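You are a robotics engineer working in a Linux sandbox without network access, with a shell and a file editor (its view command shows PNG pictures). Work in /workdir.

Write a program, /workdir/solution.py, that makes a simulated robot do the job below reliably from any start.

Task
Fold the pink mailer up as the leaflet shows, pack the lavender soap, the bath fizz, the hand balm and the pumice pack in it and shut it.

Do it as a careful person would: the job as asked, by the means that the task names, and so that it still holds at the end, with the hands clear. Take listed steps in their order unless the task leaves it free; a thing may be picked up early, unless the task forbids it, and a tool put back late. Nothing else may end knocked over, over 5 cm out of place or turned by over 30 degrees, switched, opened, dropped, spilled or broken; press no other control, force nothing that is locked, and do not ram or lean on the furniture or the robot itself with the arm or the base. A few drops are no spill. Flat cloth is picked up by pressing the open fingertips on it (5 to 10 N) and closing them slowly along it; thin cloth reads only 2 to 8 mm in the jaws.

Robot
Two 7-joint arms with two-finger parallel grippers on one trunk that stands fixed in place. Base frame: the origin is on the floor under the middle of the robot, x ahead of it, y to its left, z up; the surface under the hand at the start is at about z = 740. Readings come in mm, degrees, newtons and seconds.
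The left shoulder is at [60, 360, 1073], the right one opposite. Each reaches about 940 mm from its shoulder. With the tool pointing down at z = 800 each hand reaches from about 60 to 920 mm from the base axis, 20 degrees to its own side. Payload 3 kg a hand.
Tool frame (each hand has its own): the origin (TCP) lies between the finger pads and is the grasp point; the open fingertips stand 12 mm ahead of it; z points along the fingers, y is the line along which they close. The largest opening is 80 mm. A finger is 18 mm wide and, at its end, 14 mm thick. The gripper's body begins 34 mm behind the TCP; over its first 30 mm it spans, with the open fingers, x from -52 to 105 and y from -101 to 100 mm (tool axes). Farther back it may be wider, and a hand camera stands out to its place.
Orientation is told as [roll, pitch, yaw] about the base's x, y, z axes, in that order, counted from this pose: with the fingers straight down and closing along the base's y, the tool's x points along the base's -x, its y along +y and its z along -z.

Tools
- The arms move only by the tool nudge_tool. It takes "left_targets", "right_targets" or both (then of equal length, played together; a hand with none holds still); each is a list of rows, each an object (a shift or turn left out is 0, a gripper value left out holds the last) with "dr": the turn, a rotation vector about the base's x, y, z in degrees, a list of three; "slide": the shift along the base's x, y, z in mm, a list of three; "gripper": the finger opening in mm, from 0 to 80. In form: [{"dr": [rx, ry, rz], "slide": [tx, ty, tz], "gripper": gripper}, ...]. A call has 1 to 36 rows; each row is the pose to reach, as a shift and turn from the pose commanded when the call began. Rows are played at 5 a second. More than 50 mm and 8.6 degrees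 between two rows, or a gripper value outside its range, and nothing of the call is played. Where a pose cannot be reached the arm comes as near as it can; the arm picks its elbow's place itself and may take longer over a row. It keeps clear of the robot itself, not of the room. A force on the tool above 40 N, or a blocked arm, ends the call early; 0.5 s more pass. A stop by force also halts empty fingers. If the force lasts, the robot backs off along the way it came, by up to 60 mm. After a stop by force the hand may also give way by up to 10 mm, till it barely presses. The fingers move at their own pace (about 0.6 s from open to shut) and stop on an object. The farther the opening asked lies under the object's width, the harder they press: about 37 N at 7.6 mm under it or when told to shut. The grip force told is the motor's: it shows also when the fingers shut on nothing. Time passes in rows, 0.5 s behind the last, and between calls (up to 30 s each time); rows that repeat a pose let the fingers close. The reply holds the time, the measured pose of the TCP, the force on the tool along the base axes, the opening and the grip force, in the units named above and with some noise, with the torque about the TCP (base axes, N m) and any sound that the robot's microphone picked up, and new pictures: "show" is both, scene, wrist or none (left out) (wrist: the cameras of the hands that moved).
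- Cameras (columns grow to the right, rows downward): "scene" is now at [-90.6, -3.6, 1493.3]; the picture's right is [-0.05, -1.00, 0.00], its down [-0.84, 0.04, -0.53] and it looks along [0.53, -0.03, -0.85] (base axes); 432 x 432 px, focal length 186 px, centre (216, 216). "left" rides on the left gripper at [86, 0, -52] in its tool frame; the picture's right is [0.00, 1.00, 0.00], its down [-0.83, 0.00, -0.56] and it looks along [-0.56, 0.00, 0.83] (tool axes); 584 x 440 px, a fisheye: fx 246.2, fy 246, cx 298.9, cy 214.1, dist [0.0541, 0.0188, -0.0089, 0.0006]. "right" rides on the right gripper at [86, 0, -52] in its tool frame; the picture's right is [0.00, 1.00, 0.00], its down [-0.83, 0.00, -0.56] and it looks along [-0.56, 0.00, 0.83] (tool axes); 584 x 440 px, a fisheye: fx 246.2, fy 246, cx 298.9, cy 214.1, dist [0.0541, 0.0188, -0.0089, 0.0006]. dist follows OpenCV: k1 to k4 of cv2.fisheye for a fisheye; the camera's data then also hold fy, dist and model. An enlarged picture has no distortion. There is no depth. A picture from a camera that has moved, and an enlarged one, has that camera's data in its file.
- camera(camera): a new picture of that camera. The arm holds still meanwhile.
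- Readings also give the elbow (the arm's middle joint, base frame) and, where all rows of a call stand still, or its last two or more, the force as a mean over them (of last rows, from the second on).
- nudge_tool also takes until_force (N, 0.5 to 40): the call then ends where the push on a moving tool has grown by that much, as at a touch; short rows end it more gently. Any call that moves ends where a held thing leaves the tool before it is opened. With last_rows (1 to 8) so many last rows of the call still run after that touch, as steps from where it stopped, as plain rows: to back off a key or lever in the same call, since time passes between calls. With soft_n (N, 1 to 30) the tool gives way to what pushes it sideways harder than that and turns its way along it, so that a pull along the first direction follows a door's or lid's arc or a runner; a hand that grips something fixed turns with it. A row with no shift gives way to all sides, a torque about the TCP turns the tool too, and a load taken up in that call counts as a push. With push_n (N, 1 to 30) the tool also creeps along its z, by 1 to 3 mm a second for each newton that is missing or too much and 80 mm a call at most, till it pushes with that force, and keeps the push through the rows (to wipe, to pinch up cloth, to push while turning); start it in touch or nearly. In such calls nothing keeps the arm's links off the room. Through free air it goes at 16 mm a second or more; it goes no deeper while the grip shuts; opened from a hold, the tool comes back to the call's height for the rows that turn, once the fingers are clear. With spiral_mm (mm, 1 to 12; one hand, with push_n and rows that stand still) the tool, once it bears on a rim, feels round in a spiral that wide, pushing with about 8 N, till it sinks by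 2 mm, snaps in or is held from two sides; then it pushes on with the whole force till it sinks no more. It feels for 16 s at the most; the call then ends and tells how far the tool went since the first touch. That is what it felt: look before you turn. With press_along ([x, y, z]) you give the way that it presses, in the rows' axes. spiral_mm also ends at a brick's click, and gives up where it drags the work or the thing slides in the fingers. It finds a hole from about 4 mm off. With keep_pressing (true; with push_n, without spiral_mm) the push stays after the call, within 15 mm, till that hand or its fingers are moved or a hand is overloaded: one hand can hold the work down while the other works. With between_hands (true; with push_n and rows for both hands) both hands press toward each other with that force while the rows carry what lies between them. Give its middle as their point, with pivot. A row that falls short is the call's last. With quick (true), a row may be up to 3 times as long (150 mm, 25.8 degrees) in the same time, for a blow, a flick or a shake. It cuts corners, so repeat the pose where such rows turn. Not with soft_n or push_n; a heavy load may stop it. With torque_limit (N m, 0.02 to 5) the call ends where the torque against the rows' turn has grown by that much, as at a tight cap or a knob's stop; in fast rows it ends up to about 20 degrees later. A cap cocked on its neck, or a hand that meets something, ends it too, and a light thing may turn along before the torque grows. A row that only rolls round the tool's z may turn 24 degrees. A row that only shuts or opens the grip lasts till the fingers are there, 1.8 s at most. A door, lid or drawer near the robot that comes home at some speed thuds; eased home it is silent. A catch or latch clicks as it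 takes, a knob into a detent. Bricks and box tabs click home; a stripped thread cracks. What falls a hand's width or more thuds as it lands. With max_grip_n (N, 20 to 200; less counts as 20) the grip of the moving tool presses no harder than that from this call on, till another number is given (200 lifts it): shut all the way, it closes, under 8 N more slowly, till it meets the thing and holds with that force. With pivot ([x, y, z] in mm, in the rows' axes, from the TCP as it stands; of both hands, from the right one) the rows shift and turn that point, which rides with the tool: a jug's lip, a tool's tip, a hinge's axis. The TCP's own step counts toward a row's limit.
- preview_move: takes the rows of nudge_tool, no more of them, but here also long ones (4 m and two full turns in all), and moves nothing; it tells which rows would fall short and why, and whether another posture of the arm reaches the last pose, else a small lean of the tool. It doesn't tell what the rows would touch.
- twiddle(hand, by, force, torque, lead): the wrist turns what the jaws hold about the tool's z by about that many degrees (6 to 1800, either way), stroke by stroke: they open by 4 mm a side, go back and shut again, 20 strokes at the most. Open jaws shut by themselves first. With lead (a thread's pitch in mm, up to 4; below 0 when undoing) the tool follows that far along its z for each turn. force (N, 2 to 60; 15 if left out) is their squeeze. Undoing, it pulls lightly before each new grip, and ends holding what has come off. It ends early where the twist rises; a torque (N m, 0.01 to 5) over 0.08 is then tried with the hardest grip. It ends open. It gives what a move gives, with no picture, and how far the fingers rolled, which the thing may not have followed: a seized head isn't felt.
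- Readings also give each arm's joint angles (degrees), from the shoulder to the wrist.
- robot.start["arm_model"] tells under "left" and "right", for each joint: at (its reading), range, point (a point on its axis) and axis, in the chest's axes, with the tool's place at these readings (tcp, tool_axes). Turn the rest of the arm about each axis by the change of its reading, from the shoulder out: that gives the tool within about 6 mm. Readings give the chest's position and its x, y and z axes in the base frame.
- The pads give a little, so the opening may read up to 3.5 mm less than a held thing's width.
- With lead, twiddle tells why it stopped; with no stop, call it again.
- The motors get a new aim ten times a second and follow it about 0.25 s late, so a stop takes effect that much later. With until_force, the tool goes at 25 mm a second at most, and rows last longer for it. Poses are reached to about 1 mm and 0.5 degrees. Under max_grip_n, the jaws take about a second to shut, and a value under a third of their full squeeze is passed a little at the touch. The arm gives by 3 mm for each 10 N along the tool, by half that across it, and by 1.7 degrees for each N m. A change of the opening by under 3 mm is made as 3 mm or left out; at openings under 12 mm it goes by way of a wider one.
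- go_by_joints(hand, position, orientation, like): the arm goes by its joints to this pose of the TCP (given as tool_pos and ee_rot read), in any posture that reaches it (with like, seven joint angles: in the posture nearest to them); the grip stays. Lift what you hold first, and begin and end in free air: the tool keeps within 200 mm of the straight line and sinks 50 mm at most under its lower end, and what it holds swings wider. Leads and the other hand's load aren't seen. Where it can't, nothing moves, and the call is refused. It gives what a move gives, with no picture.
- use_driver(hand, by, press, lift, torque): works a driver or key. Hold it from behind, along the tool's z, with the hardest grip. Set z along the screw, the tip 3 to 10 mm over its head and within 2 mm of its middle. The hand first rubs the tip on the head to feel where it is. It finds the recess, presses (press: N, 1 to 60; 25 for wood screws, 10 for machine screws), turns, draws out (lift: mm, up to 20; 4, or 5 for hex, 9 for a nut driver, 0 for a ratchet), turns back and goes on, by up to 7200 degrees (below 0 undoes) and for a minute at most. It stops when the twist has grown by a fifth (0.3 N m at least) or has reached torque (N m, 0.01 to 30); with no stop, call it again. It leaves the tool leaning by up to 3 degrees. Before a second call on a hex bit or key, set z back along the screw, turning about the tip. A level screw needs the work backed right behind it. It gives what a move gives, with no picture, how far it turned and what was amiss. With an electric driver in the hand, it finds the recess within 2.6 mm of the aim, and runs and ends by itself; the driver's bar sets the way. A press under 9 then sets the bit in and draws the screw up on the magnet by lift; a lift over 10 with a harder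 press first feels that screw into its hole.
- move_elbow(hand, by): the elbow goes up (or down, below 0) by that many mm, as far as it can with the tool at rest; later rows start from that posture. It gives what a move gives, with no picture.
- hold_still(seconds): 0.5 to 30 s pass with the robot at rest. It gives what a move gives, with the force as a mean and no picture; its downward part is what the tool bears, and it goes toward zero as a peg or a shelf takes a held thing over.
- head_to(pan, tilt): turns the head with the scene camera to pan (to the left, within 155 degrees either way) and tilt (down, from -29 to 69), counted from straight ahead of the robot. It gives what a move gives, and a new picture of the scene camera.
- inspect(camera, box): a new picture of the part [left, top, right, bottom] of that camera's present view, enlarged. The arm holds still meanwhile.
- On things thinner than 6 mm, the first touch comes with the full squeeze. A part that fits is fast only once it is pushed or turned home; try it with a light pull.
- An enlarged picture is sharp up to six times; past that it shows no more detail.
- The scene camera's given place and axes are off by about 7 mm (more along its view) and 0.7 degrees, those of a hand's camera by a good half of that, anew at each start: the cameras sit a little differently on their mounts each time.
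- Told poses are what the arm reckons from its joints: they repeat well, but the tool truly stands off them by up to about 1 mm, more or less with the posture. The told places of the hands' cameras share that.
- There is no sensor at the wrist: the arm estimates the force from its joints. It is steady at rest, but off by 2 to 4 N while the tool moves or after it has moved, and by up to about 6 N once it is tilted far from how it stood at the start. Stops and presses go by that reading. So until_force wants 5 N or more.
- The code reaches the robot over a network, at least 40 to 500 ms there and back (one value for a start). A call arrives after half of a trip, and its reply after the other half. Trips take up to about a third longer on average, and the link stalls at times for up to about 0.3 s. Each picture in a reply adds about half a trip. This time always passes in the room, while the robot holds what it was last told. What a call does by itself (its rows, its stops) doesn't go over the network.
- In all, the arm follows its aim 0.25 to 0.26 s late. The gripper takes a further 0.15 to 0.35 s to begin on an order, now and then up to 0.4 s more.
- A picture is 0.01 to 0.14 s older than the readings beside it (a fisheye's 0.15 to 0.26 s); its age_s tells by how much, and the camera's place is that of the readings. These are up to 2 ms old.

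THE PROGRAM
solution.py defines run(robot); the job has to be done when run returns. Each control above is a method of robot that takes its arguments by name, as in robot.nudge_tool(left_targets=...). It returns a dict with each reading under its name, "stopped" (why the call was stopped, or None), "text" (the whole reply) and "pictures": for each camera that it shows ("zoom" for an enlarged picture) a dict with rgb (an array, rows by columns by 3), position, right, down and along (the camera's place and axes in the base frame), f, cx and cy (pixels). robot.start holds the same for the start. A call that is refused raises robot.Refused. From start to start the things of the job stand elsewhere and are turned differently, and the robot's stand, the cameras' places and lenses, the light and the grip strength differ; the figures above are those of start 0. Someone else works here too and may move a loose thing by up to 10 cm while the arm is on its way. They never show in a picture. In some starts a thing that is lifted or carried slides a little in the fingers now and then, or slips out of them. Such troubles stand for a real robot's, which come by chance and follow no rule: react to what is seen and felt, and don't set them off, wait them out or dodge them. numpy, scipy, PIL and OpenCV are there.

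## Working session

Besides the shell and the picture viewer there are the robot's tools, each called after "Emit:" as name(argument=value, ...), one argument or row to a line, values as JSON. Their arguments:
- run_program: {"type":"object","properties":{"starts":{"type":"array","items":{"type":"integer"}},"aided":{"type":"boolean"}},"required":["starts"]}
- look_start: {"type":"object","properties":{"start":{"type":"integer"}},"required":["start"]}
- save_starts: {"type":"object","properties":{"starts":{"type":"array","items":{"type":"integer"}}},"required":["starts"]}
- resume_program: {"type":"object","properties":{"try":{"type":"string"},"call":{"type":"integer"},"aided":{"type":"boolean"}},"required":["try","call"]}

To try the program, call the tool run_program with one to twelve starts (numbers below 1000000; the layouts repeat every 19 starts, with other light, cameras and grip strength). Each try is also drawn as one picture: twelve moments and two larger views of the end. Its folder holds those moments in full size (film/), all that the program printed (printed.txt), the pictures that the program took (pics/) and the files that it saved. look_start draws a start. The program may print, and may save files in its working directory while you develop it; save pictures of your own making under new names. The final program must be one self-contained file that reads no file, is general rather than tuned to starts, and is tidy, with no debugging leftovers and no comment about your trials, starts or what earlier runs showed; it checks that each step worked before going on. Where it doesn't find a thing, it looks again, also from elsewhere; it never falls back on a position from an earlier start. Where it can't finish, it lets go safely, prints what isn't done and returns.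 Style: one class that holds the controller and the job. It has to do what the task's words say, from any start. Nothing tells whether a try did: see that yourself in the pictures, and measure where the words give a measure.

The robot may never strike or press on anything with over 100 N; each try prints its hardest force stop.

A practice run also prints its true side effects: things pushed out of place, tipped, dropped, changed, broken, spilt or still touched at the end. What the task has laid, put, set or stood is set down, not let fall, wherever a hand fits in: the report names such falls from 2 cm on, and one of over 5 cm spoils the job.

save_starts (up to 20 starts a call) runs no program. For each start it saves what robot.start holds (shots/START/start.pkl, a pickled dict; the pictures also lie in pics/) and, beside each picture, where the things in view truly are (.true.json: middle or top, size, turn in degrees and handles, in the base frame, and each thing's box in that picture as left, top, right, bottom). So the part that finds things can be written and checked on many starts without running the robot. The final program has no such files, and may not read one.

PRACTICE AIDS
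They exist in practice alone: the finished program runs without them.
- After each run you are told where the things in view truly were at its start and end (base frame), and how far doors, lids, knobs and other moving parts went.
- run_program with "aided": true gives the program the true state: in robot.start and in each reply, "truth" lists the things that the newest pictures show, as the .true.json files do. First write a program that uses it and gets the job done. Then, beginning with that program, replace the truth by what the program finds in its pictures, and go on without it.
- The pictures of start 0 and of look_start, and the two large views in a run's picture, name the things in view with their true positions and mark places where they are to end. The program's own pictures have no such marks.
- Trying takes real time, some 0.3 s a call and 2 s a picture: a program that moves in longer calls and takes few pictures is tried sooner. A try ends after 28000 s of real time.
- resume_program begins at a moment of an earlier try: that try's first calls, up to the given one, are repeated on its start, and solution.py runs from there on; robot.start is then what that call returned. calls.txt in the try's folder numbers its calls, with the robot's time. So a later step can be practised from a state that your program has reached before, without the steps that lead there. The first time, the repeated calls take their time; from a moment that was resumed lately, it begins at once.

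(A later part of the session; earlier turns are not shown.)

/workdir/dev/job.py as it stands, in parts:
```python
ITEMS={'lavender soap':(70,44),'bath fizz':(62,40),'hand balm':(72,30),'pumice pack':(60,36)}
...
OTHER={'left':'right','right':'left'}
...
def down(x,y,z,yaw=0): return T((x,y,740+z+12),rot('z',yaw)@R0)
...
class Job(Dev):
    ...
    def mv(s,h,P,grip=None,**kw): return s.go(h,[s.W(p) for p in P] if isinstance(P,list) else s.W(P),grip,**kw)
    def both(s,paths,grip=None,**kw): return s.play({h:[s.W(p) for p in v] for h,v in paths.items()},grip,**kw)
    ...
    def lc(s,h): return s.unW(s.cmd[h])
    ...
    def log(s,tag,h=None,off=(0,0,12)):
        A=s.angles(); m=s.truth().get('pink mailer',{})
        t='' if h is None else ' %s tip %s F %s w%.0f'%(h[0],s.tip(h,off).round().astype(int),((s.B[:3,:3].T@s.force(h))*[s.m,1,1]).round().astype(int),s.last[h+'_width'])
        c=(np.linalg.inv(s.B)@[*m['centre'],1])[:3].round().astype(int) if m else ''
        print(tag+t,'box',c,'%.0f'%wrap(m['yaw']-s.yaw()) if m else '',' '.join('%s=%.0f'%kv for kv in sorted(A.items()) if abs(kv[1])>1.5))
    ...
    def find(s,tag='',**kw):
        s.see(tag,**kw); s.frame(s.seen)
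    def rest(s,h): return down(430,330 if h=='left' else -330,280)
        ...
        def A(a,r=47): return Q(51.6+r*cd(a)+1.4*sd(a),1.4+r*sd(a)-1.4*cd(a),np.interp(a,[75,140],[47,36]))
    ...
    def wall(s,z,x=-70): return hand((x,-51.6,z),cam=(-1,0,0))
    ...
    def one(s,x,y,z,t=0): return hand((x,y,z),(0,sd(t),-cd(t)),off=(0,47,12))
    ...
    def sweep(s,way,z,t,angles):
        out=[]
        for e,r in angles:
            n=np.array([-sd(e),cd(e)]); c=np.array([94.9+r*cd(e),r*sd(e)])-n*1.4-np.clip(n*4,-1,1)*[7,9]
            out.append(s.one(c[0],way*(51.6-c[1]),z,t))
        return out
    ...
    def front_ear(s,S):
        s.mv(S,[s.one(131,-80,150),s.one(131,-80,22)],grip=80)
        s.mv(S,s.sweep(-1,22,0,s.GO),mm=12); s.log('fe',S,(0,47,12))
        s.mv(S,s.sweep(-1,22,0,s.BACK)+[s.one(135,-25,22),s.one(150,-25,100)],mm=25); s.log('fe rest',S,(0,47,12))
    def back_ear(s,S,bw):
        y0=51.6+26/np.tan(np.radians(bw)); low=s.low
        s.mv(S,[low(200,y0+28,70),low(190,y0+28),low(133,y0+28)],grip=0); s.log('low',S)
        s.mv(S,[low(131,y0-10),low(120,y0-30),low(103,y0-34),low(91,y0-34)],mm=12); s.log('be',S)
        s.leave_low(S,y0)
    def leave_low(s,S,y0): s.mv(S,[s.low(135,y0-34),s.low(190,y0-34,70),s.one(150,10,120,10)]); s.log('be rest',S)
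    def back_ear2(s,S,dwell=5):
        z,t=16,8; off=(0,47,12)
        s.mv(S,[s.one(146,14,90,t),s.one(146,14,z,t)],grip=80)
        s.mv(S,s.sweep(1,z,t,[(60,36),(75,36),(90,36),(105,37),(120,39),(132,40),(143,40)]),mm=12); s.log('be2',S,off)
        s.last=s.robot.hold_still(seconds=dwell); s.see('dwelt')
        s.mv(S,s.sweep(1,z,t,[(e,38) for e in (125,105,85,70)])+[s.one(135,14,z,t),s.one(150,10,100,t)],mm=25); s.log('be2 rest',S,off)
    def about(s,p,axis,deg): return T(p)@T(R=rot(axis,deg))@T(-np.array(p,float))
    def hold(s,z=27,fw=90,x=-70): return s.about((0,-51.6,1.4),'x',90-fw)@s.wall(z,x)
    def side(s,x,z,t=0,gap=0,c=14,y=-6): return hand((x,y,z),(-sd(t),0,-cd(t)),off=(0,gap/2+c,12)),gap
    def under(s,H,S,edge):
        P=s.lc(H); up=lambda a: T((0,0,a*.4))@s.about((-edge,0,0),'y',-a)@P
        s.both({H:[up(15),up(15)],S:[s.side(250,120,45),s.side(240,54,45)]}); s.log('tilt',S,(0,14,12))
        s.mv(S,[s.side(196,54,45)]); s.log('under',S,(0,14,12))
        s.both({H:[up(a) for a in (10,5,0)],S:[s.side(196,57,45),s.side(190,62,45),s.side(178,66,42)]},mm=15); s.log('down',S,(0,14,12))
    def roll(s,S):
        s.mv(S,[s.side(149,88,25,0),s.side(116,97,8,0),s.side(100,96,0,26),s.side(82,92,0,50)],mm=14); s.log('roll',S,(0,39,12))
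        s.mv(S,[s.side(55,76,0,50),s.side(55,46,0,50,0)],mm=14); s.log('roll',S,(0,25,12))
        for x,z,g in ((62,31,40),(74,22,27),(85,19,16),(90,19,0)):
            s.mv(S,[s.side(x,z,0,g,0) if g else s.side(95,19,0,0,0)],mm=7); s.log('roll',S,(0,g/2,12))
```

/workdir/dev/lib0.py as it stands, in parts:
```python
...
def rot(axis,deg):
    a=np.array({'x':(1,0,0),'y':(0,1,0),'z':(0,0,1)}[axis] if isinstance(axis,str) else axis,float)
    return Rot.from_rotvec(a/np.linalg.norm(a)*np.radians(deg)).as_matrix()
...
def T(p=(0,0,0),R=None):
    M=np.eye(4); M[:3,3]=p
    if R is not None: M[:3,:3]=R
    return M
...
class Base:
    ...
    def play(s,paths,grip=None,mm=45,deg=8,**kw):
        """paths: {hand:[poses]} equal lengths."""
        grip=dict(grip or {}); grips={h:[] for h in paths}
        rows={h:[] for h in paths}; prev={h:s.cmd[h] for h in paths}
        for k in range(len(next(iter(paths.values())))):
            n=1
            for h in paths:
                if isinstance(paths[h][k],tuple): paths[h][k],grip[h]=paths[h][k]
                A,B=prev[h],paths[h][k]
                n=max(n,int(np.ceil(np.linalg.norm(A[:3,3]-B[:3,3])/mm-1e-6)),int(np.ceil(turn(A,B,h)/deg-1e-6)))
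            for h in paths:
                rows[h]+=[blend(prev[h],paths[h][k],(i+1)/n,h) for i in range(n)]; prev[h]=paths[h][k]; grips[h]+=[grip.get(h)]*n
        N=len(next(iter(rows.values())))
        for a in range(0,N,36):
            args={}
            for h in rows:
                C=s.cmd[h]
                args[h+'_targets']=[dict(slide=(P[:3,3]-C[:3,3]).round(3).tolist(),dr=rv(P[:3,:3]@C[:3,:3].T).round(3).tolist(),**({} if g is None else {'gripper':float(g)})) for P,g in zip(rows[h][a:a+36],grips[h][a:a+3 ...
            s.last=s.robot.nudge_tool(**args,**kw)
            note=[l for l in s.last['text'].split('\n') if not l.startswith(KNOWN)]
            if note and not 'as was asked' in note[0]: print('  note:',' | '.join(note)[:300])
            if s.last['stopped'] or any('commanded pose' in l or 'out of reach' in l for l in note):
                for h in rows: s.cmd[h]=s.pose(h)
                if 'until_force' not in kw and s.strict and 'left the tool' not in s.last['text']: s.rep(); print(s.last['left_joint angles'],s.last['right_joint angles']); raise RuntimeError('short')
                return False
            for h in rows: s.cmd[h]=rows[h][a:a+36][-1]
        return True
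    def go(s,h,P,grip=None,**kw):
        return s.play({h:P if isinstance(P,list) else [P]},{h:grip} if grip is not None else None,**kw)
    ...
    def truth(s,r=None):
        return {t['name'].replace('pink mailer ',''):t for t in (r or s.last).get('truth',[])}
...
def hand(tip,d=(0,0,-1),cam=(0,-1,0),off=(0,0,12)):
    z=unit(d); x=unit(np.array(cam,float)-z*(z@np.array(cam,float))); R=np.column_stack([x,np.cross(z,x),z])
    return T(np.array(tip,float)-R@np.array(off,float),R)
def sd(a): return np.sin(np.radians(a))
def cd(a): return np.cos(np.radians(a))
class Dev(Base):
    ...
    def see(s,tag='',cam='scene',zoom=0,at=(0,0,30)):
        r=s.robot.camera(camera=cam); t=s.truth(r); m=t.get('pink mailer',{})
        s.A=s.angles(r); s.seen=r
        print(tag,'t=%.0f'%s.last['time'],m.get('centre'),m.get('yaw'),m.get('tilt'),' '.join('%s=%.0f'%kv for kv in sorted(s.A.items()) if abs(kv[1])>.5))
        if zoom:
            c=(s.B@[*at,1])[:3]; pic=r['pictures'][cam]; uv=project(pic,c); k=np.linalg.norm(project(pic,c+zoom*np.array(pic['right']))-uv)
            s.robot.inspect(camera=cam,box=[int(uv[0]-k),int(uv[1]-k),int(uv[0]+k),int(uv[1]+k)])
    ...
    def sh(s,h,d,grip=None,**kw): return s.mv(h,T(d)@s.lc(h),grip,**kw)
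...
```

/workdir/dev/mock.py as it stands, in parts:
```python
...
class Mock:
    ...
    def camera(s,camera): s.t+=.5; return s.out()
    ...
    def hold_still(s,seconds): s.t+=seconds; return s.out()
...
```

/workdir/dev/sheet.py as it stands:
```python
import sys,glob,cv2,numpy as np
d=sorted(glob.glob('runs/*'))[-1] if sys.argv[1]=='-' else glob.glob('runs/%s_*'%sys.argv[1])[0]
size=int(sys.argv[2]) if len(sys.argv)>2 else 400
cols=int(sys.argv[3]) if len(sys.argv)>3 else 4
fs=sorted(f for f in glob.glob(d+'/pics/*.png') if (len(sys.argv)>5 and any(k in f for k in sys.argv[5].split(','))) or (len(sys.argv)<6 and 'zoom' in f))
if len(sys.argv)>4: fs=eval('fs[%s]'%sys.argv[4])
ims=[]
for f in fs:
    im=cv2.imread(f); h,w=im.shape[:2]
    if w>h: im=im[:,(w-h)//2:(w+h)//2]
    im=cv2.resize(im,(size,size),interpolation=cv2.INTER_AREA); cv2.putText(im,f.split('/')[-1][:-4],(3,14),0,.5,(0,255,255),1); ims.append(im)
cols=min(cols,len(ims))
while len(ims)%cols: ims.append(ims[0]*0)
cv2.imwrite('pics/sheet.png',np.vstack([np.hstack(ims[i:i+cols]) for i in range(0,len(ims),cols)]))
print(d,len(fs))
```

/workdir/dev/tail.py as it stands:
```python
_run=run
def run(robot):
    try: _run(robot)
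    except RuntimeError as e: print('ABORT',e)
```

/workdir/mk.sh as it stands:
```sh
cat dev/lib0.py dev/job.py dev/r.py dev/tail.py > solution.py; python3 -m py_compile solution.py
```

```bash
cd /workdir; head -12 runs/046_start11/printed.txt | cut -c1-200; ls runs/046_start11/pics; python3 dev/sheet.py - 500 3 : zoom 2>&1 | tail -2
```

```text
walls t=174 [471.0, 1.0, 742.0] -89.0 0 bw=83 fw=90 lfe=-1 rbe=114 rfe=87
be rest r tip [197  10 120] F [-1  0  0] w0 box [0 0 2] 0 bw=75 fw=90
be2 r tip [71 17 15] F [1 1 0] w80 box [0 0 1] 0 fw=90 rbe=59 rfe=87
dwelt t=189 [470.0, 0.0, 741.0] -90.0 0 fw=90 lfe=-1 rbe=59 rfe=87
be2 rest r tip [150   9  99] F [-1  0  1] w80 box [0 0 2] 0 fw=90 rbe=45 rfe=82
ears t=192 [470.0, 0.0, 742.0] -90.0 0 fw=90 lbe=-1 lfe=-1 rbe=45 rfe=82
tilt r tip [240  -7  53] F [ 1 -1  2] w17 box [-5  0 42] 0 bw=61 fw=88 liw=6 low=3 lwt=6
under r tip [195  -7  53] F [-1 -2  1] w0 box [-5  0 42] 0 bw=61 fw=88 liw=6 low=3 lwt=6
down r tip [178  -7  66] F [0 1 1] w0 box [0 1 2] 0 fw=90 rbe=48 rfe=83 riw=10 row=31 rwt=11
roll r tip [82 -6 92] F [4 3 0] w50 box [-1  0  2] 0 fw=90 rbe=90 rfe=90 riw=12 row=90 rwt=18
roll r tip [55 -7 46] F [0 0 4] w50 box [0 0 1] 0 bw=61 fw=90 rbe=95 rfe=90 riw=47 row=90 rwt=67
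roll r tip [62 -7 32] F [-1  2  2] w40 box [0 0 1] 0 bw=61 fw=90 rbe=90 rfe=89 riw=72 row=88 rwt=64
095_scene.json
095_scene.png
101_scene.json
101_scene.png
103_scene.json
103_scene.png
114_scene.json
114_scene.png
115_zoom.json
115_zoom.png
121_scene.json
121_scene.png
123_scene.json
123_scene.png
125_scene.json
125_scene.png
127_scene.json
127_scene.png
129_scene.json
129_scene.png
132_scene.json
132_scene.png
133_zoom.json
133_zoom.png
runs/046_start11 2
```

View /workdir/runs/046_start11/film.png

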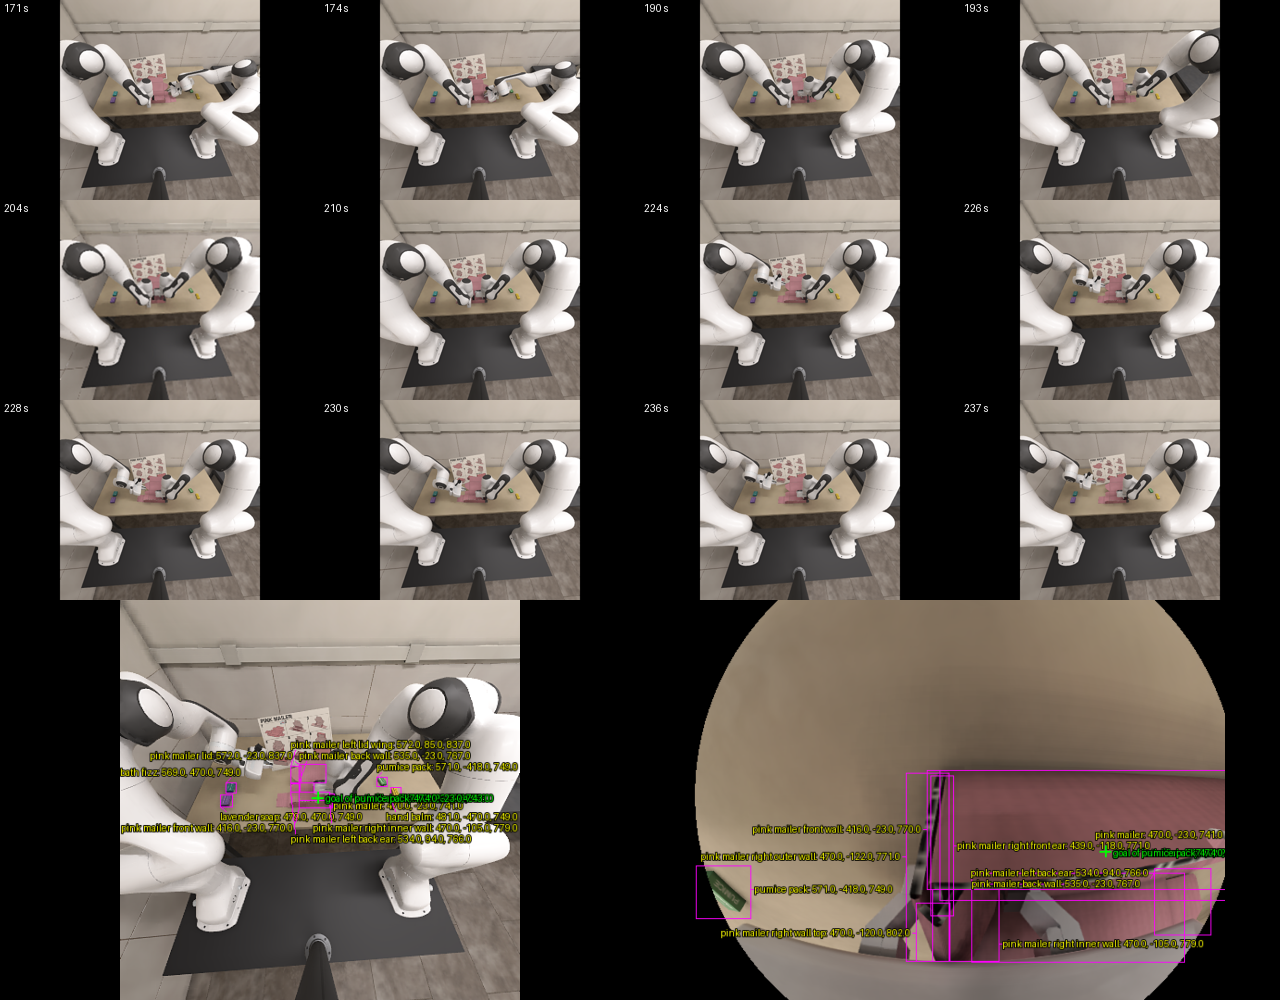

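```bash
cd /workdir; python3 - <<'E'
s=open('dev/job.py').read()
a=s.index('    def back_ear2'); b=s.index('    def about')
s=s[:a]+'''    def back_ear2(s,S,dwell=3):
        z,t=26,20; off=(0,47,12)
        s.mv(S,[s.one(146,18,90,t),s.one(146,22,z,t)],grip=80)
        s.mv(S,s.sweep(1,z,t,[(55,34),(75,33),(90,32),(105,31),(120,31),(135,32),(150,34)]),mm=12); s.log('be2',S,off)
        s.last=s.robot.hold_still(seconds=dwell); s.see('dwelt')
        s.mv(S,s.sweep(1,z,t,[(e,33) for e in (130,110,90,72)])+[s.one(135,18,z,t),s.one(150,10,100,t)],mm=25); s.log('be2 rest',S,off)
    def corner(s,bw,lid,out=0,press=0):
        return T((0,0,-press))@s.about((0,51.6,1.4),'x',bw)@s.about((0,109.4,1.4),'x',lid)@hand((-72-out*cd(37),195+out*sd(37),1.4),(cd(37),-sd(37),0),cam=(-sd(37),-cd(37),0))
    def take_lid(s,H,bw,lid):
        s.mv(H,s.lc(H),grip=40)
        s.mv(H,[s.wall(90),s.wall(170,-150),s.corner(bw,lid,70),s.corner(bw,lid,15),s.corner(bw,lid)],grip=56); s.see('at lid',zoom=130,at=(-70,70,120))
        s.mv(H,s.lc(H),grip=0); s.log('lid taken',H)
        s.mv(H,[s.corner(90,5),s.corner(90,5),s.corner(90,5,0,3),s.corner(90,-4,0,3)],mm=15); s.log('lid set',H); s.see('lid set')
'''+s[b:]
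s=s.replace("""    def roll(s,S):
""","""    def roll(s,S,H=None):
""").replace("""        for x,z,g in ((62,31,40)""","""        if H: s.mv(H,[s.corner(90,4),s.corner(90,4,0,2)]); s.see('leant')
        for x,z,g in ((62,31,40)""").replace("c=14,y=-6","c=14,y=-10")
open('dev/job.py','w').write(s)
E
cat > dev/r.py <<'E'
def run(robot):
    b=Job(robot); b.find('walls'); b.B=T((470,0,740),rot('z',-90)); L,R='left','right'
    b.leave_low(R,58); b.take_lid(L,75,-9); b.back_ear2(R); b.see('ears')
    b.mv(L,b.corner(90,-4)); b.under(L,R,143); b.roll(R,L); b.see('pinched',zoom=110,at=(90,0,40))
    w=b.last['right_width']
    b.mv(R,b.side(95,19,0,30,0)); b.see('open',zoom=110,at=(90,0,40))
E
sh mk.sh; python3 dev/mock.py
```

```text
mock ok: 32 calls, 51 s
```

Emit:
resume_program(
  try="036_start11",
  call=65,
  aided=true,
)

```text
start 11: the program ran to its end; ended at 227 s after 32 calls; force stops 0; side effects: gift box lid is still touched; gift box flap is still touched; gift box left dust is still touched; gift box right inner is still touched; picture: runs/047_start11/film.png
truly, at the start (base frame, mm): pink mailer middle [482.0, -4.0, 741.0], turned -88.0 degrees; lavender soap middle [384.0, 219.0, 749.0], turned 143.0 degrees; pink mailer inside top [486.0, -4.0, 743.0], turned -88.0 degrees; bath fizz middle [403.0, 371.0, 749.0], turned -88.0 degrees; hand balm middle [430.0, -338.0, 749.0], turned -157.0 degrees; pumice pack middle [571.0, -418.0, 749.0], turned -167.0 degrees; pink mailer right inner wall middle [488.0, -195.0, 741.0], turned to -0.0 degrees (shut 90.0, open 0.0); pink mailer right wall top middle [487.0, -164.0, 741.0], turned to -0.0 degrees (shut 90.0, open 0.0); pink mailer right outer wall middle [486.0,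 -132.0, 741.0], turned to -0.0 degrees (shut 90.0, open 0.0); pink mailer left inner wall middle [476.0, 187.0, 741.0], turned to -0.0 degrees (shut 90.0, open 0.0); pink mailer left wall top middle [477.0, 156.0, 741.0], turned to -0.0 degrees (shut 90.0, open 0.0); pink mailer right back ear middle [565.0, -119.0, 741.0], turned to 0.0 degrees (shut 90.0, open 0.0); pink mailer right front ear middle [407.0, -124.0, 741.0], turned to -0.0 degrees (shut 90.0, open 0.0); pink mailer left back ear middle [558.0, 116.0, 741.0], turned to 0.0 degrees (shut 90.0, open 0.0); pink mailer left outer wall middle [478.0, 123.0, 741.0], turned to -0.0 degrees (shut 90.0, open 0.0); pink mailer left lid wing middle [639.0, 109.0, 741.0], turned to 0.0 degrees (shut 90.0, open 0.0)
truly, at the end (base frame, mm): pink mailer middle [471.0, -5.0, 742.0], turned -90.0 degrees; lavender soap middle [479.0, 470.0, 749.0], turned -180.0 degrees; pink mailer inside top [475.0, -5.0, 743.0], turned -90.0 degrees; bath fizz middle [569.0, 470.0, 749.0], turned 0.0 degrees; hand balm middle [481.0, -470.0, 749.0], turned 180.0 degrees; pumice pack middle [571.0, -418.0, 749.0], turned -167.0 degrees; pink mailer right outer wall middle [472.0, -104.0, 771.0], turned to 89.1 degrees (shut 90.0, open 0.0); pink mailer right inner wall middle [472.0, -92.0, 774.0], turned to 92.9 degrees (shut 90.0, open 0.0); pink mailer right front ear middle [441.0, -100.0, 772.0], turned to 89.3 degrees (shut 90.0, open 0.0); pink mailer right wall top middle [472.0, -101.0, 801.0], turned to 77.0 degrees (shut 90.0, open 0.0); pink mailer right back ear middle [500.0, -100.0, 769.0], turned to 89.4 degrees (shut 90.0, open 0.0); pink mailer left lid wing middle [518.0, 103.0, 850.0], turned to -0.5 degrees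 (shut 90.0, open 0.0); pink mailer tuck flap middle [512.0, -4.0, 925.0], turned to 1.0 degrees (shut 90.0, open 0.0); pink mailer lid middle [518.0, -5.0, 850.0], turned to 2.7 degrees (shut 90.0, open 0.0); pink mailer front wall middle [418.0, -5.0, 770.0], turned to 85.3 degrees (shut 90.0, open 0.0); pink mailer back wall middle [522.0, -5.0, 771.0], turned to 91.3 degrees (shut 90.0, open 0.0)
truly, parts that move: pink mailer right inner wall turns from 90 (shut) to 0 (open) degrees: -0 at the start, -0 to 92.9 on the way, 92.9 at the end; pink mailer right wall top turns from 90 (shut) to 0 (open) degrees: -0 at the start, -0 to 98.4 on the way, 77 at the end; pink mailer right outer wall turns from 90 (shut) to 0 (open) degrees: -0 at the start, -0 to 90.5 on the way, 89.1 at the end; pink mailer left inner wall turns from 90 (shut) to 0 (open) degrees: -0 at the start, -0 to -0 on the way, -0 at the end; pink mailer left wall top turns from 90 (shut) to 0 (open) degrees: -0 at the start, -0 to 5.8 on the way, 5.8 at the end; pink mailer right back ear turns from 90 (shut) to 0 (open) degrees: 0 at the start, 0 to 147.6 on the way, 89.4 at the end; pink mailer right front ear turns from 90 (shut) to 0 (open) degrees: -0 at the start, -0 to 90.3 on the way, 89.3 at the end; pink mailer left back ear turns from 90 (shut) to 0 (open) degrees: 0 at the start, -1.1 to 0 on the way, -1 at the end
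walls t=174 [471.0, 1.0, 742.0] -89.0 0 bw=83 fw=90 lfe=-1 rbe=114 rfe=87
be rest r tip [197  10 120] F [1 0 1] w0 box [0 0 2] 0 bw=75 fw=90
at lid t=184 [469.0, 0.0, 741.0] -90.0 0 bw=75 lbe=-1 lid=-9 rbe=59 tf=1
lid taken l tip [-72 101 134] F [ 1 -1  2] w3 box [ 0 -1  2] 0 bw=74 lid=-8 rbe=59
lid set l tip [-71  58 144] F [ 4  1 11] w3 box [1 2 2] -1 bw=92 lid=-6 rbe=59 rfe=87
lid set t=190 [472.0, -1.0, 742.0] -90.0 0 bw=92 lbe=-1 lid=-5 rbe=59 rfe=87 tf=1
be2 r tip [73 23 25] F [1 2 0] w80 box [1 2 2] 0 bw=92 lid=-5 rbe=148 rfe=87
dwelt t=199 [473.0, -1.0, 742.0] -90.0 0 bw=92 lid=-5 rbe=147 rfe=87 rlw=-1 tf=1
be2 rest r tip [150   9  99] F [0 1 0] w80 box [1 2 2] 0 lid=-5 rbe=85 rfe=87
ears t=202 [472.0, 0.0, 742.0] -90.0 0 bw=92 lbe=-1 lid=-5 rbe=85 rfe=87 rlw=-1 tf=1
tilt r tip [240 -11  54] F [-1  0  0] w0 box [-5  1 43] 0 bw=88 lid=-4 low=3 lwt=6
under r tip [196 -11  54] F [ 1 -1  1] w0 box [-4  0 44] 0 bw=88 lid=-4 low=3 rbe=85 rfe=87
down r tip [178 -10  66] F [1 0 1] w0 box [1 1 2] 0 bw=90 lid=-4 rbe=85 rfe=87 riw=8 row=34 rwt=9
roll r tip [ 82 -10  91] F [4 1 1] w50 box [-1  0  2] -1 bw=90 lid=-3 rbe=90 rfe=90 riw=12 row=90 rwt=17
roll r tip [ 54 -11  47] F [-1  0  3] w50 box [0 0 2] 0 bw=90 fw=85 lid=-4 rbe=90 rfe=90 riw=14 row=90 rwt=96
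leant t=216 [471.0, -1.0, 741.0] -90.0 0 fw=85 lid=3 rbe=90 rfe=90 riw=13 rlw=-1 row=90 rwt=97 tf=1
roll r tip [ 61 -11  31] F [0 1 3] w40 box [1 1 1] 0 fw=86 lid=3 rbe=90 rfe=90 riw=34 row=90 rwt=98
roll r tip [ 74 -11  22] F [3 0 0] w25 box [0 1 2] 0 fw=86 lid=3 rbe=90 rfe=90 riw=59 row=90 rwt=98
roll r tip [ 83 -10  21] F [-2  0  7] w20 box [1 2 1] 0 fw=86 lid=3 rbe=89 rfe=89 riw=76 row=89 rwt=88
roll r tip [ 92 -10  21] F [-3  1  6] w19 box [1 2 1] 0 fw=85 lid=3 rbe=89 rfe=89 riw=84 row=89 rwt=83
pinched t=223 [472.0, -1.0, 741.0] -90.0 0 fw=85 lid=3 rbe=89 rfe=89 riw=84 rlw=-1 row=89 rwt=83 tf=1
open t=226 [471.0, -5.0, 742.0] -90.0 0 fw=85 lid=3 rbe=89 rfe=89 riw=93 rlw=-1 row=89 rwt=77 tf=1
```

```bash
cd /workdir; tail -16 runs/047_start11/calls.txt; python3 dev/sheet.py - 500 3 : zoom 2>&1 | tail -1
```

```text
82 206.8 s nudge_tool
83 207.8 s nudge_tool
84 209.5 s nudge_tool
85 212.5 s nudge_tool
86 214.6 s nudge_tool
87 216.0 s nudge_tool
88 216.4 s camera
89 218.0 s nudge_tool
90 219.4 s nudge_tool
91 221.3 s nudge_tool
92 222.9 s nudge_tool
93 223.2 s camera
94 223.8 s inspect
95 225.5 s nudge_tool
96 225.8 s camera
97 226.4 s inspect
runs/047_start11 3
```

View /workdir/pics/sheet.png

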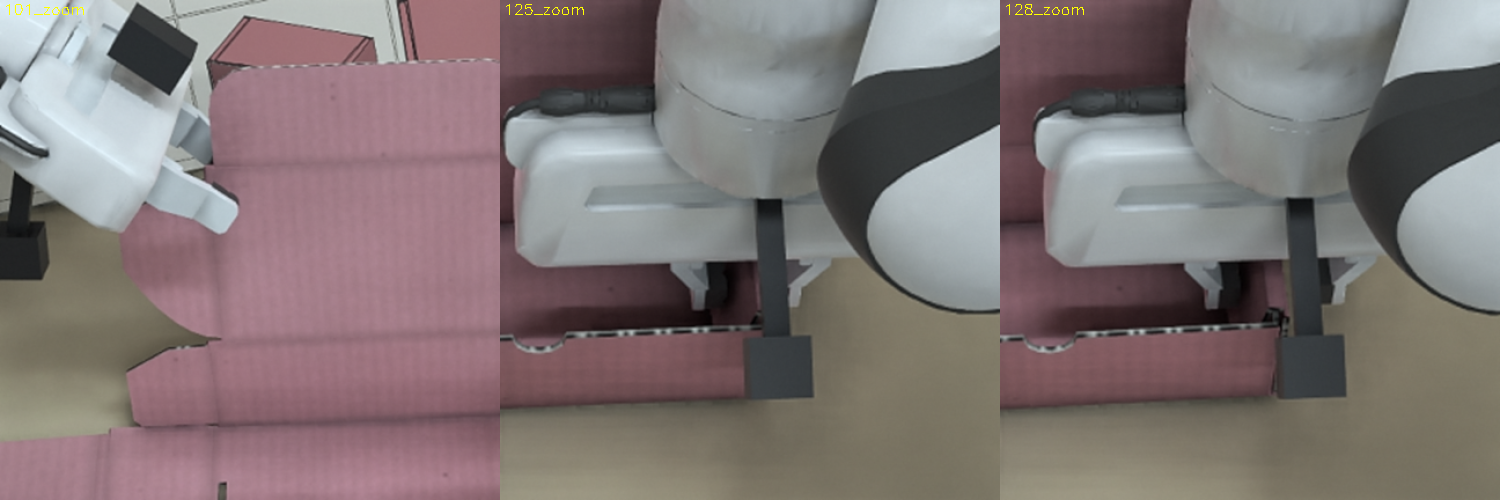

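```bash
cd /workdir; python3 - <<'E'
s=open('dev/job.py').read()
s+='''    def latch(s,S):
        P=lambda x,z,g=0: s.side(x,z,0,g,0)
        s.mv(S,[P(80,17.5,26),P(88,19.5,10),P(93,22),P(94,23),P(94,23)],mm=3,max_grip_n=200); s.log('pinch',S); print(s.last[S+'_gripper_force'])
        for k in range(3):
            if s.last[S+'_width']<11: break
            s.mv(S,[P(88,20,22),P(88,18,22),P(88,18,22),P(92,21),P(95,24),P(96,26),P(96,26)],mm=3); s.log('pump',S)
        s.mv(S,[P(95,19),P(95,16)],mm=3); s.log('seat',S)
        s.mv(S,[P(95,19,40),P(95,19,40),P(95,19,40),P(95,90,40),P(130,130,40)]); s.see('open')
    def pack(s):
        t=s.truth(s.robot.camera(camera='scene'))
        for n,h,X,z in (('lavender soap','left',-34,16),('bath fizz','left',34,16),('hand balm','right',-34,29),('pumice pack','right',34,29)):
            side=1 if h=='left' else -1
            x,y,_=t[n]['centre']; yaw=(t[n]['yaw']+90+side*20)%180-90-side*20
            s.go(h,[down(x,y,110,yaw),down(x,y,30,yaw),down(x,y,7,yaw)],grip=ITEMS[n][1]+24)
            s.go(h,s.cmd[h],grip=0,max_grip_n=20); w=s.last[h+'_width']
            P=lambda z: s.B@hand((X,-4,z))
            s.go(h,[down(x,y,100,yaw),P(100),P(z+12),P(z)])
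            s.go(h,s.cmd[h],grip=w+7,max_grip_n=200); s.go(h,[P(z+15),P(100)]+([s.rest(h)] if X>0 else [])); print('packed',n,w)
    def wing(s,S,grip=0):
        P=lambda x,c,z=108: hand((x,51.6-c,z),(-cd(20),0,-sd(20)),cam=(0,0,-1))
        s.mv(S,[P(200,-38,150),P(150,-38),P(115,-38)],grip=32)
        s.mv(S,[P(115,0),P(104,10),P(88,11),P(58,11)],mm=14); s.log('wing',S)
        s.mv(S,[(P(58,6),20),(P(58,1.5+grip/4),grip),P(58,1.5+grip/4),P(58,1.5+grip/4)]); s.log('wing',S)
    def unwing(s,S):
        P=lambda x,c,z=108: hand((x,51.6-c,z),(-cd(20),0,-sd(20)),cam=(0,0,-1))
        s.mv(S,[(P(58,6),32),P(60,11),P(80,11),P(104,11),P(150,11,130),P(190,11,190)]); s.log('unwing',S)
    def tuck(s,S):
        def P(e,r=42): 
            n=np.array([-cd(e),-sd(e)]); c=np.array([51.6-r*sd(e),159.1+r*cd(e)])-1.4*n
            return hand((-10,c[0]+9*np.clip(cd(e)*5,-1,1),c[1]))
        s.mv(S,[hand((-150,40,250)),hand((-10,85,245)),hand((-10,75,200))],grip=0)
        s.mv(S,[P(e) for e in range(0,106,15)]+[P(112)],mm=15); s.log('tuck',S)
        s.mv(S,[P(e) for e in (95,75,55)]+[hand((-10,25,240))]); s.log('tuck rest',S)
    def shut(s,F,K):
        back=lambda y,z: hand((25,y,z),cam=(0,1,0))
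        front=lambda y,z,t=40: hand((-15,y,z),(0,sd(t),-cd(t)),off=(-9,0,12))
        s.both({K:[back(130,230),back(125,85)],F:[front(-120,200),front(-110,110)]},{K:80,F:0}); s.see('ready')
        s.mv(K,[back(85,78),back(66,60),back(63,40)],mm=15); s.see('pushed')
        s.mv(F,[front(-70,103),front(-55,100),front(-44,98)],mm=10); s.log('bend',F); s.see('')
        s.both({K:[back(63,32)],F:[front(-38,90)]},mm=5); s.log('bend',F); s.see('',zoom=130)
        s.both({K:[back(63,22)],F:[front(-43,74)]},mm=5); s.log('in',F); s.see('')
        s.mv(F,[front(-75,90),front(-70,130,25),front(-30,110,25),front(-30,80,25)]); s.see('over')
        s.both({K:[back(70,60),back(100,160)],F:[front(-32,70,25),front(-33,62,25)]},mm=15); s.log('down',F)
        s.sh(F,(0,0,-15),until_force=15,mm=2); s.log('home',F); s.last=s.robot.hold_still(seconds=4); s.see('')
        s.sh(F,(0,-40,100)); s.see('end',zoom=130); s.last=s.robot.hold_still(seconds=5); s.see('end')
'''
s=s.replace("""        for x,z,g in ((62,31,40),(74,22,27),(85,19,16),(90,19,0)):
            s.mv(S,[s.side(x,z,0,g,0) if g else s.side(95,19,0,0,0)],mm=7); s.log('roll',S,(0,g/2,12))
""","""        s.mv(S,[s.side(62,31,0,40,0),s.side(74,22,0,27,0)],mm=7); s.log('roll',S)
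""").replace("""        s.mv(H,s.lc(H),grip=40)
        s.mv(H,[s.wall(90),s.wall(170,-150),s.corner(bw,lid,70),s.corner(bw,lid,15),s.corner(bw,lid)],grip=56); s.see('at lid',zoom=130,at=(-70,70,120))
""","""        s.mv(H,[s.wall(170,-150),s.corner(bw,lid,70),s.corner(bw,lid,15),s.corner(bw,lid)],grip=56)
""").replace("def under(s,H,S,edge):","def under(s,H,S,edge,a=15):").replace("[up(15),up(15)]","[up(a),up(a)]")
open('dev/job.py','w').write(s)
E
cat > dev/r.py <<'E'
def run(robot):
    b=Job(robot); b.find('walls'); b.B=T((471,0,740),rot('z',-90)); L,R='left','right'
    b.latch(R)
    if b.A['riw']+b.A['rwt']<170: return
    b.m=-1; b.mv(R,[b.hold(130),b.hold(70),b.hold(27)],grip=30); b.mv(R,b.lc(R),grip=0); b.log('took',R)
    b.m=1; b.mv(L,b.lc(L),grip=56); b.mv(L,[b.corner(90,4,70),b.wall(190,-170)]); b.see('free')
    b.m=-1; b.front_ear(L); b.back_ear(L,88); b.back_ear2(L); b.see('ears')
    b.under(R,L,100,17); b.roll(L); b.latch(L)
    b.mv(R,b.lc(R),grip=30); b.mv(R,b.hold(120)); b.play({h:[b.rest(h)] for h in OTHER}); b.m=1; b.find('tray',zoom=150)
E
sh mk.sh; python3 dev/mock.py
```

```text
Traceback (most recent call last):
  File "/workdir/dev/mock.py", line 33, in <module>
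    with contextlib.redirect_stdout(buf): runpy.run_path('solution.py')['run'](m)
                                          ~~~~~~~~~~~~~~~~~~~~~~~~~~~~~~~~~~~~^^^
  File "solution.py", line 318, in run
    try: _run(robot)
         ~~~~^^^^^^^
  File "solution.py", line 310, in run
    if b.A['riw']+b.A['rwt']<170: return
       ~~~^^^^^^^
KeyError: 'riw'
```

```bash
cd /workdir; cat > dev/r.py <<'E'
def run(robot):
    b=Job(robot); b.find('walls'); b.B=T((471,0,740),rot('z',-90)); L,R='left','right'
    b.latch(R)
    if b.A.get('riw',90)+b.A.get('rwt',90)<172: return
    b.m=-1; b.mv(R,[b.hold(130),b.hold(70),b.hold(27)],grip=30); b.mv(R,b.lc(R),grip=0); b.log('took',R)
    b.m=1; b.mv(L,b.lc(L),grip=56); b.mv(L,[b.corner(90,4,70),b.wall(190,-170)]); b.see('free')
    b.m=-1; b.front_ear(L); b.back_ear(L,88); b.back_ear2(L); b.see('ears')
    b.under(R,L,100,17); b.roll(L); b.latch(L)
    if b.A.get('liw',90)+b.A.get('lwt',90)<172: return
    b.mv(R,b.lc(R),grip=30); b.mv(R,b.hold(120)); b.play({h:[b.rest(h)] for h in OTHER}); b.m=1; b.find('tray',zoom=150)
    b.pack(); b.find('packed',zoom=150)
    b.mv(L,[b.wall(200,-150),b.corner(89,b.A.get('lid',0),70),b.corner(89,b.A.get('lid',0),15),b.corner(89,b.A.get('lid',0))],grip=56); b.mv(L,b.lc(L),grip=0); b.mv(L,b.corner(90,0)); b.log('lid',L)
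    b.wing(R); b.see('wing')
    b.mv(L,b.lc(L),grip=56); b.mv(L,[b.corner(90,0,70),b.wall(200,-190)])
    b.m=-1; b.wing(L,8); b.last=robot.hold_still(seconds=2); b.see('wing'); b.unwing(L); b.m=1; b.see('wing rest')
    b.tuck(L); b.unwing(R); b.see('flaps',zoom=150,at=(0,30,100))
    b.shut(L,R)
E
sh mk.sh; python3 dev/mock.py
```

```text
mock ok: 107 calls, 228 s
```

Emit:
resume_program(
  try="047_start11",
  call=90,
  aided=true,
)

```text
start 11: the program ran to its end; ended at 230 s after 6 calls; force stops 1, the hardest at 40 N; side effects: gift box lid is still touched; gift box flap is still touched; picture: runs/048_start11/film.png
truly, at the start (base frame, mm): pink mailer middle [482.0, -4.0, 741.0], turned -88.0 degrees; lavender soap middle [384.0, 219.0, 749.0], turned 143.0 degrees; pink mailer inside top [486.0, -4.0, 743.0], turned -88.0 degrees; bath fizz middle [403.0, 371.0, 749.0], turned -88.0 degrees; hand balm middle [430.0, -338.0, 749.0], turned -157.0 degrees; pumice pack middle [571.0, -418.0, 749.0], turned -167.0 degrees; pink mailer right inner wall middle [488.0, -195.0, 741.0], turned to -0.0 degrees (shut 90.0, open 0.0); pink mailer right wall top middle [487.0, -164.0, 741.0], turned to -0.0 degrees (shut 90.0, open 0.0); pink mailer right outer wall middle [486.0, -132.0, 741.0], turned to -0.0 degrees (shut 90.0, open 0.0); pink mailer left inner wall middle [476.0, 187.0, 741.0], turned to -0.0 degrees (shut 90.0, open 0.0); pink mailer left wall top middle [477.0, 156.0, 741.0], turned to -0.0 degrees (shut 90.0, open 0.0); pink mailer right back ear middle [565.0, -119.0, 741.0], turned to 0.0 degrees (shut 90.0, open 0.0); pink mailer right front ear middle [407.0, -124.0, 741.0], turned to -0.0 degrees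 (shut 90.0, open 0.0); pink mailer left back ear middle [558.0, 116.0, 741.0], turned to 0.0 degrees (shut 90.0, open 0.0); pink mailer left outer wall middle [478.0, 123.0, 741.0], turned to -0.0 degrees (shut 90.0, open 0.0); pink mailer left lid wing middle [639.0, 109.0, 741.0], turned to 0.0 degrees (shut 90.0, open 0.0)
truly, at the end (base frame, mm): pink mailer middle [475.0, 17.0, 742.0], turned -90.0 degrees; lavender soap middle [479.0, 470.0, 749.0], turned -180.0 degrees; pink mailer inside top [479.0, 17.0, 743.0], turned -90.0 degrees; bath fizz middle [569.0, 470.0, 749.0], turned 0.0 degrees; hand balm middle [481.0, -470.0, 749.0], turned 180.0 degrees; pumice pack middle [571.0, -418.0, 749.0], turned -167.0 degrees; pink mailer left lid wing middle [521.0, 125.0, 850.0], turned to 1.5 degrees (shut 90.0, open 0.0); pink mailer right wall top middle [474.0, -78.0, 800.0], turned to 79.6 degrees (shut 90.0, open 0.0); pink mailer tuck flap middle [515.0, 17.0, 924.0], turned to 1.2 degrees (shut 90.0, open 0.0); pink mailer lid middle [521.0, 17.0, 849.0], turned to 3.0 degrees (shut 90.0, open 0.0); pink mailer right front ear middle [443.0, -77.0, 771.0], turned to 89.4 degrees (shut 90.0, open 0.0); pink mailer right lid wing middle [521.0, -91.0, 850.0], turned to -0.8 degrees (shut 90.0, open 0.0); pink mailer right inner wall middle [474.0, -74.0, 773.0], turned to 99.5 degrees (shut 90.0, open 0.0); pink mailer right outer wall middle [474.0, -81.0, 771.0], turned to 89.6 degrees (shut 90.0, open 0.0); pink mailer right back ear middle [503.0, -78.0, 769.0], turned to 89.5 degrees (shut 90.0, open 0.0); pink mailer left back ear middle [527.0, 135.0, 769.0], turned to -1.0 degrees (shut 90.0, open 0.0)
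truly, parts that move: pink mailer right inner wall turns from 90 (shut) to 0 (open) degrees: -0 at the start, -0 to 110.3 on the way, 99.5 at the end; pink mailer right wall top turns from 90 (shut) to 0 (open) degrees: -0 at the start, -0 to 98.4 on the way, 79.6 at the end; pink mailer right outer wall turns from 90 (shut) to 0 (open) degrees: -0 at the start, -0 to 90.5 on the way, 89.6 at the end; pink mailer left inner wall turns from 90 (shut) to 0 (open) degrees: -0 at the start, -0 to -0 on the way, -0 at the end; pink mailer left wall top turns from 90 (shut) to 0 (open) degrees: -0 at the start, -0 to -0 on the way, -0 at the end; pink mailer right back ear turns from 90 (shut) to 0 (open) degrees: 0 at the start, 0 to 147.6 on the way, 89.5 at the end; pink mailer right front ear turns from 90 (shut) to 0 (open) degrees: -0 at the start, -0 to 90.3 on the way, 89.4 at the end; pink mailer left back ear turns from 90 (shut) to 0 (open) degrees: 0 at the start, -1.1 to 0 on the way, -1 at the end
walls t=219 [471.0, 0.0, 742.0] -90.0 0 fw=86 lid=3 rbe=90 rfe=90 riw=59 rlw=-1 row=90 rwt=98 tf=1
pinch r tip [94 -9 22] F [ 4 -1 -1] w9 box [-1  2  2] 0 fw=85 lid=3 rbe=90 rfe=90 riw=110 row=90 rwt=70
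25.7
seat r tip [94 -9 22] F [ 6 -4 19] w9 box [-1  2  1] 0 fw=85 lid=3 rbe=90 rfe=90 riw=110 row=90 rwt=70
open t=226 [472.0, -5.0, 744.0] -90.0 2 lbe=-1 lid=3 rbe=90 rfe=89 riw=100 rlw=-1 row=90 rwt=80 tf=1
  note: stopped in row 14 (right hand): the force on the tool passed its limit at 40 N (the readings are from after the stop); the commanded pose is now the measured one
 left [519.3, 94.4, 890.1] [7.3, -52.4, -96.0] err [ 3.5 13.4 -0.7] F [0.7, -1.9, 2.4] w 3.0
 right [424.6, -77.1, 866.6] [-1.1, -3.2, 85.4] err [0. 0. 0.] F [2.5, 0.2, -0.7] w 30.3
[-11.3, 16.5, 32.4, 135.8, 82.3, 39.5, -145.6] [-41.6, 29.6, 73.1, 143.4, -50.1, 35.1, -13.2]
ABORT short
```

```bash
cd /workdir; python3 - <<'E'
s=open('dev/job.py').read()
a=s.index('    def latch'); b=s.index('    def pack')
s=s[:a]+'''    def latch(s,S):
        P=lambda x,z,g=0: s.side(x,z,0,g,0)
        s.mv(S,[P(80,17.5,26),P(88,19,10),P(93,20.5),P(95,21),P(95,21)],mm=3,max_grip_n=200); s.log('pinch',S)
        for k in range(3):
            if s.last[S+'_width']<11: break
            s.mv(S,[P(88,20,22),P(88,18,22),P(88,18,22),P(92,21),P(95,24),P(96,26),P(96,26)],mm=3); s.log('pump',S)
        s.mv(S,[P(95,21,24),P(95,21,24),P(95,20,24),P(95,19,24)]); s.see('eased')
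        s.mv(S,P(95,6,24),until_force=12,mm=2); s.log('seat',S)
        s.mv(S,[P(95,25,36),P(95,90,36),P(130,130,36)]); s.see('open')
'''+s[b:]
open('dev/job.py','w').write(s)
s=open('dev/lib0.py').read()
s=s.replace("if note and not 'as was asked' in note[0]: print('  note:',' | '.join(note)[:300])","if [l for l in note if 'as was asked' not in l]: print('  note:',' | '.join(l for l in note if 'as was asked' not in l)[:300])")
open('dev/lib0.py','w').write(s)
s=open('dev/r.py').read()
s=s.replace("b.m=-1; b.mv(R,[b.hold(130),b.hold(70),b.hold(27)],grip=30)","b.mv(L,b.corner(89,-8)); b.m=-1; b.mv(R,[T((0,-25,0))@b.hold(130,87),b.hold(70,87),b.hold(27,87)],grip=30)").replace("b.corner(90,4,70)","b.corner(89,-8,70)")
open('dev/r.py','w').write(s)
E
sh mk.sh; python3 dev/mock.py
```

```text
mock ok: 112 calls, 234 s
```

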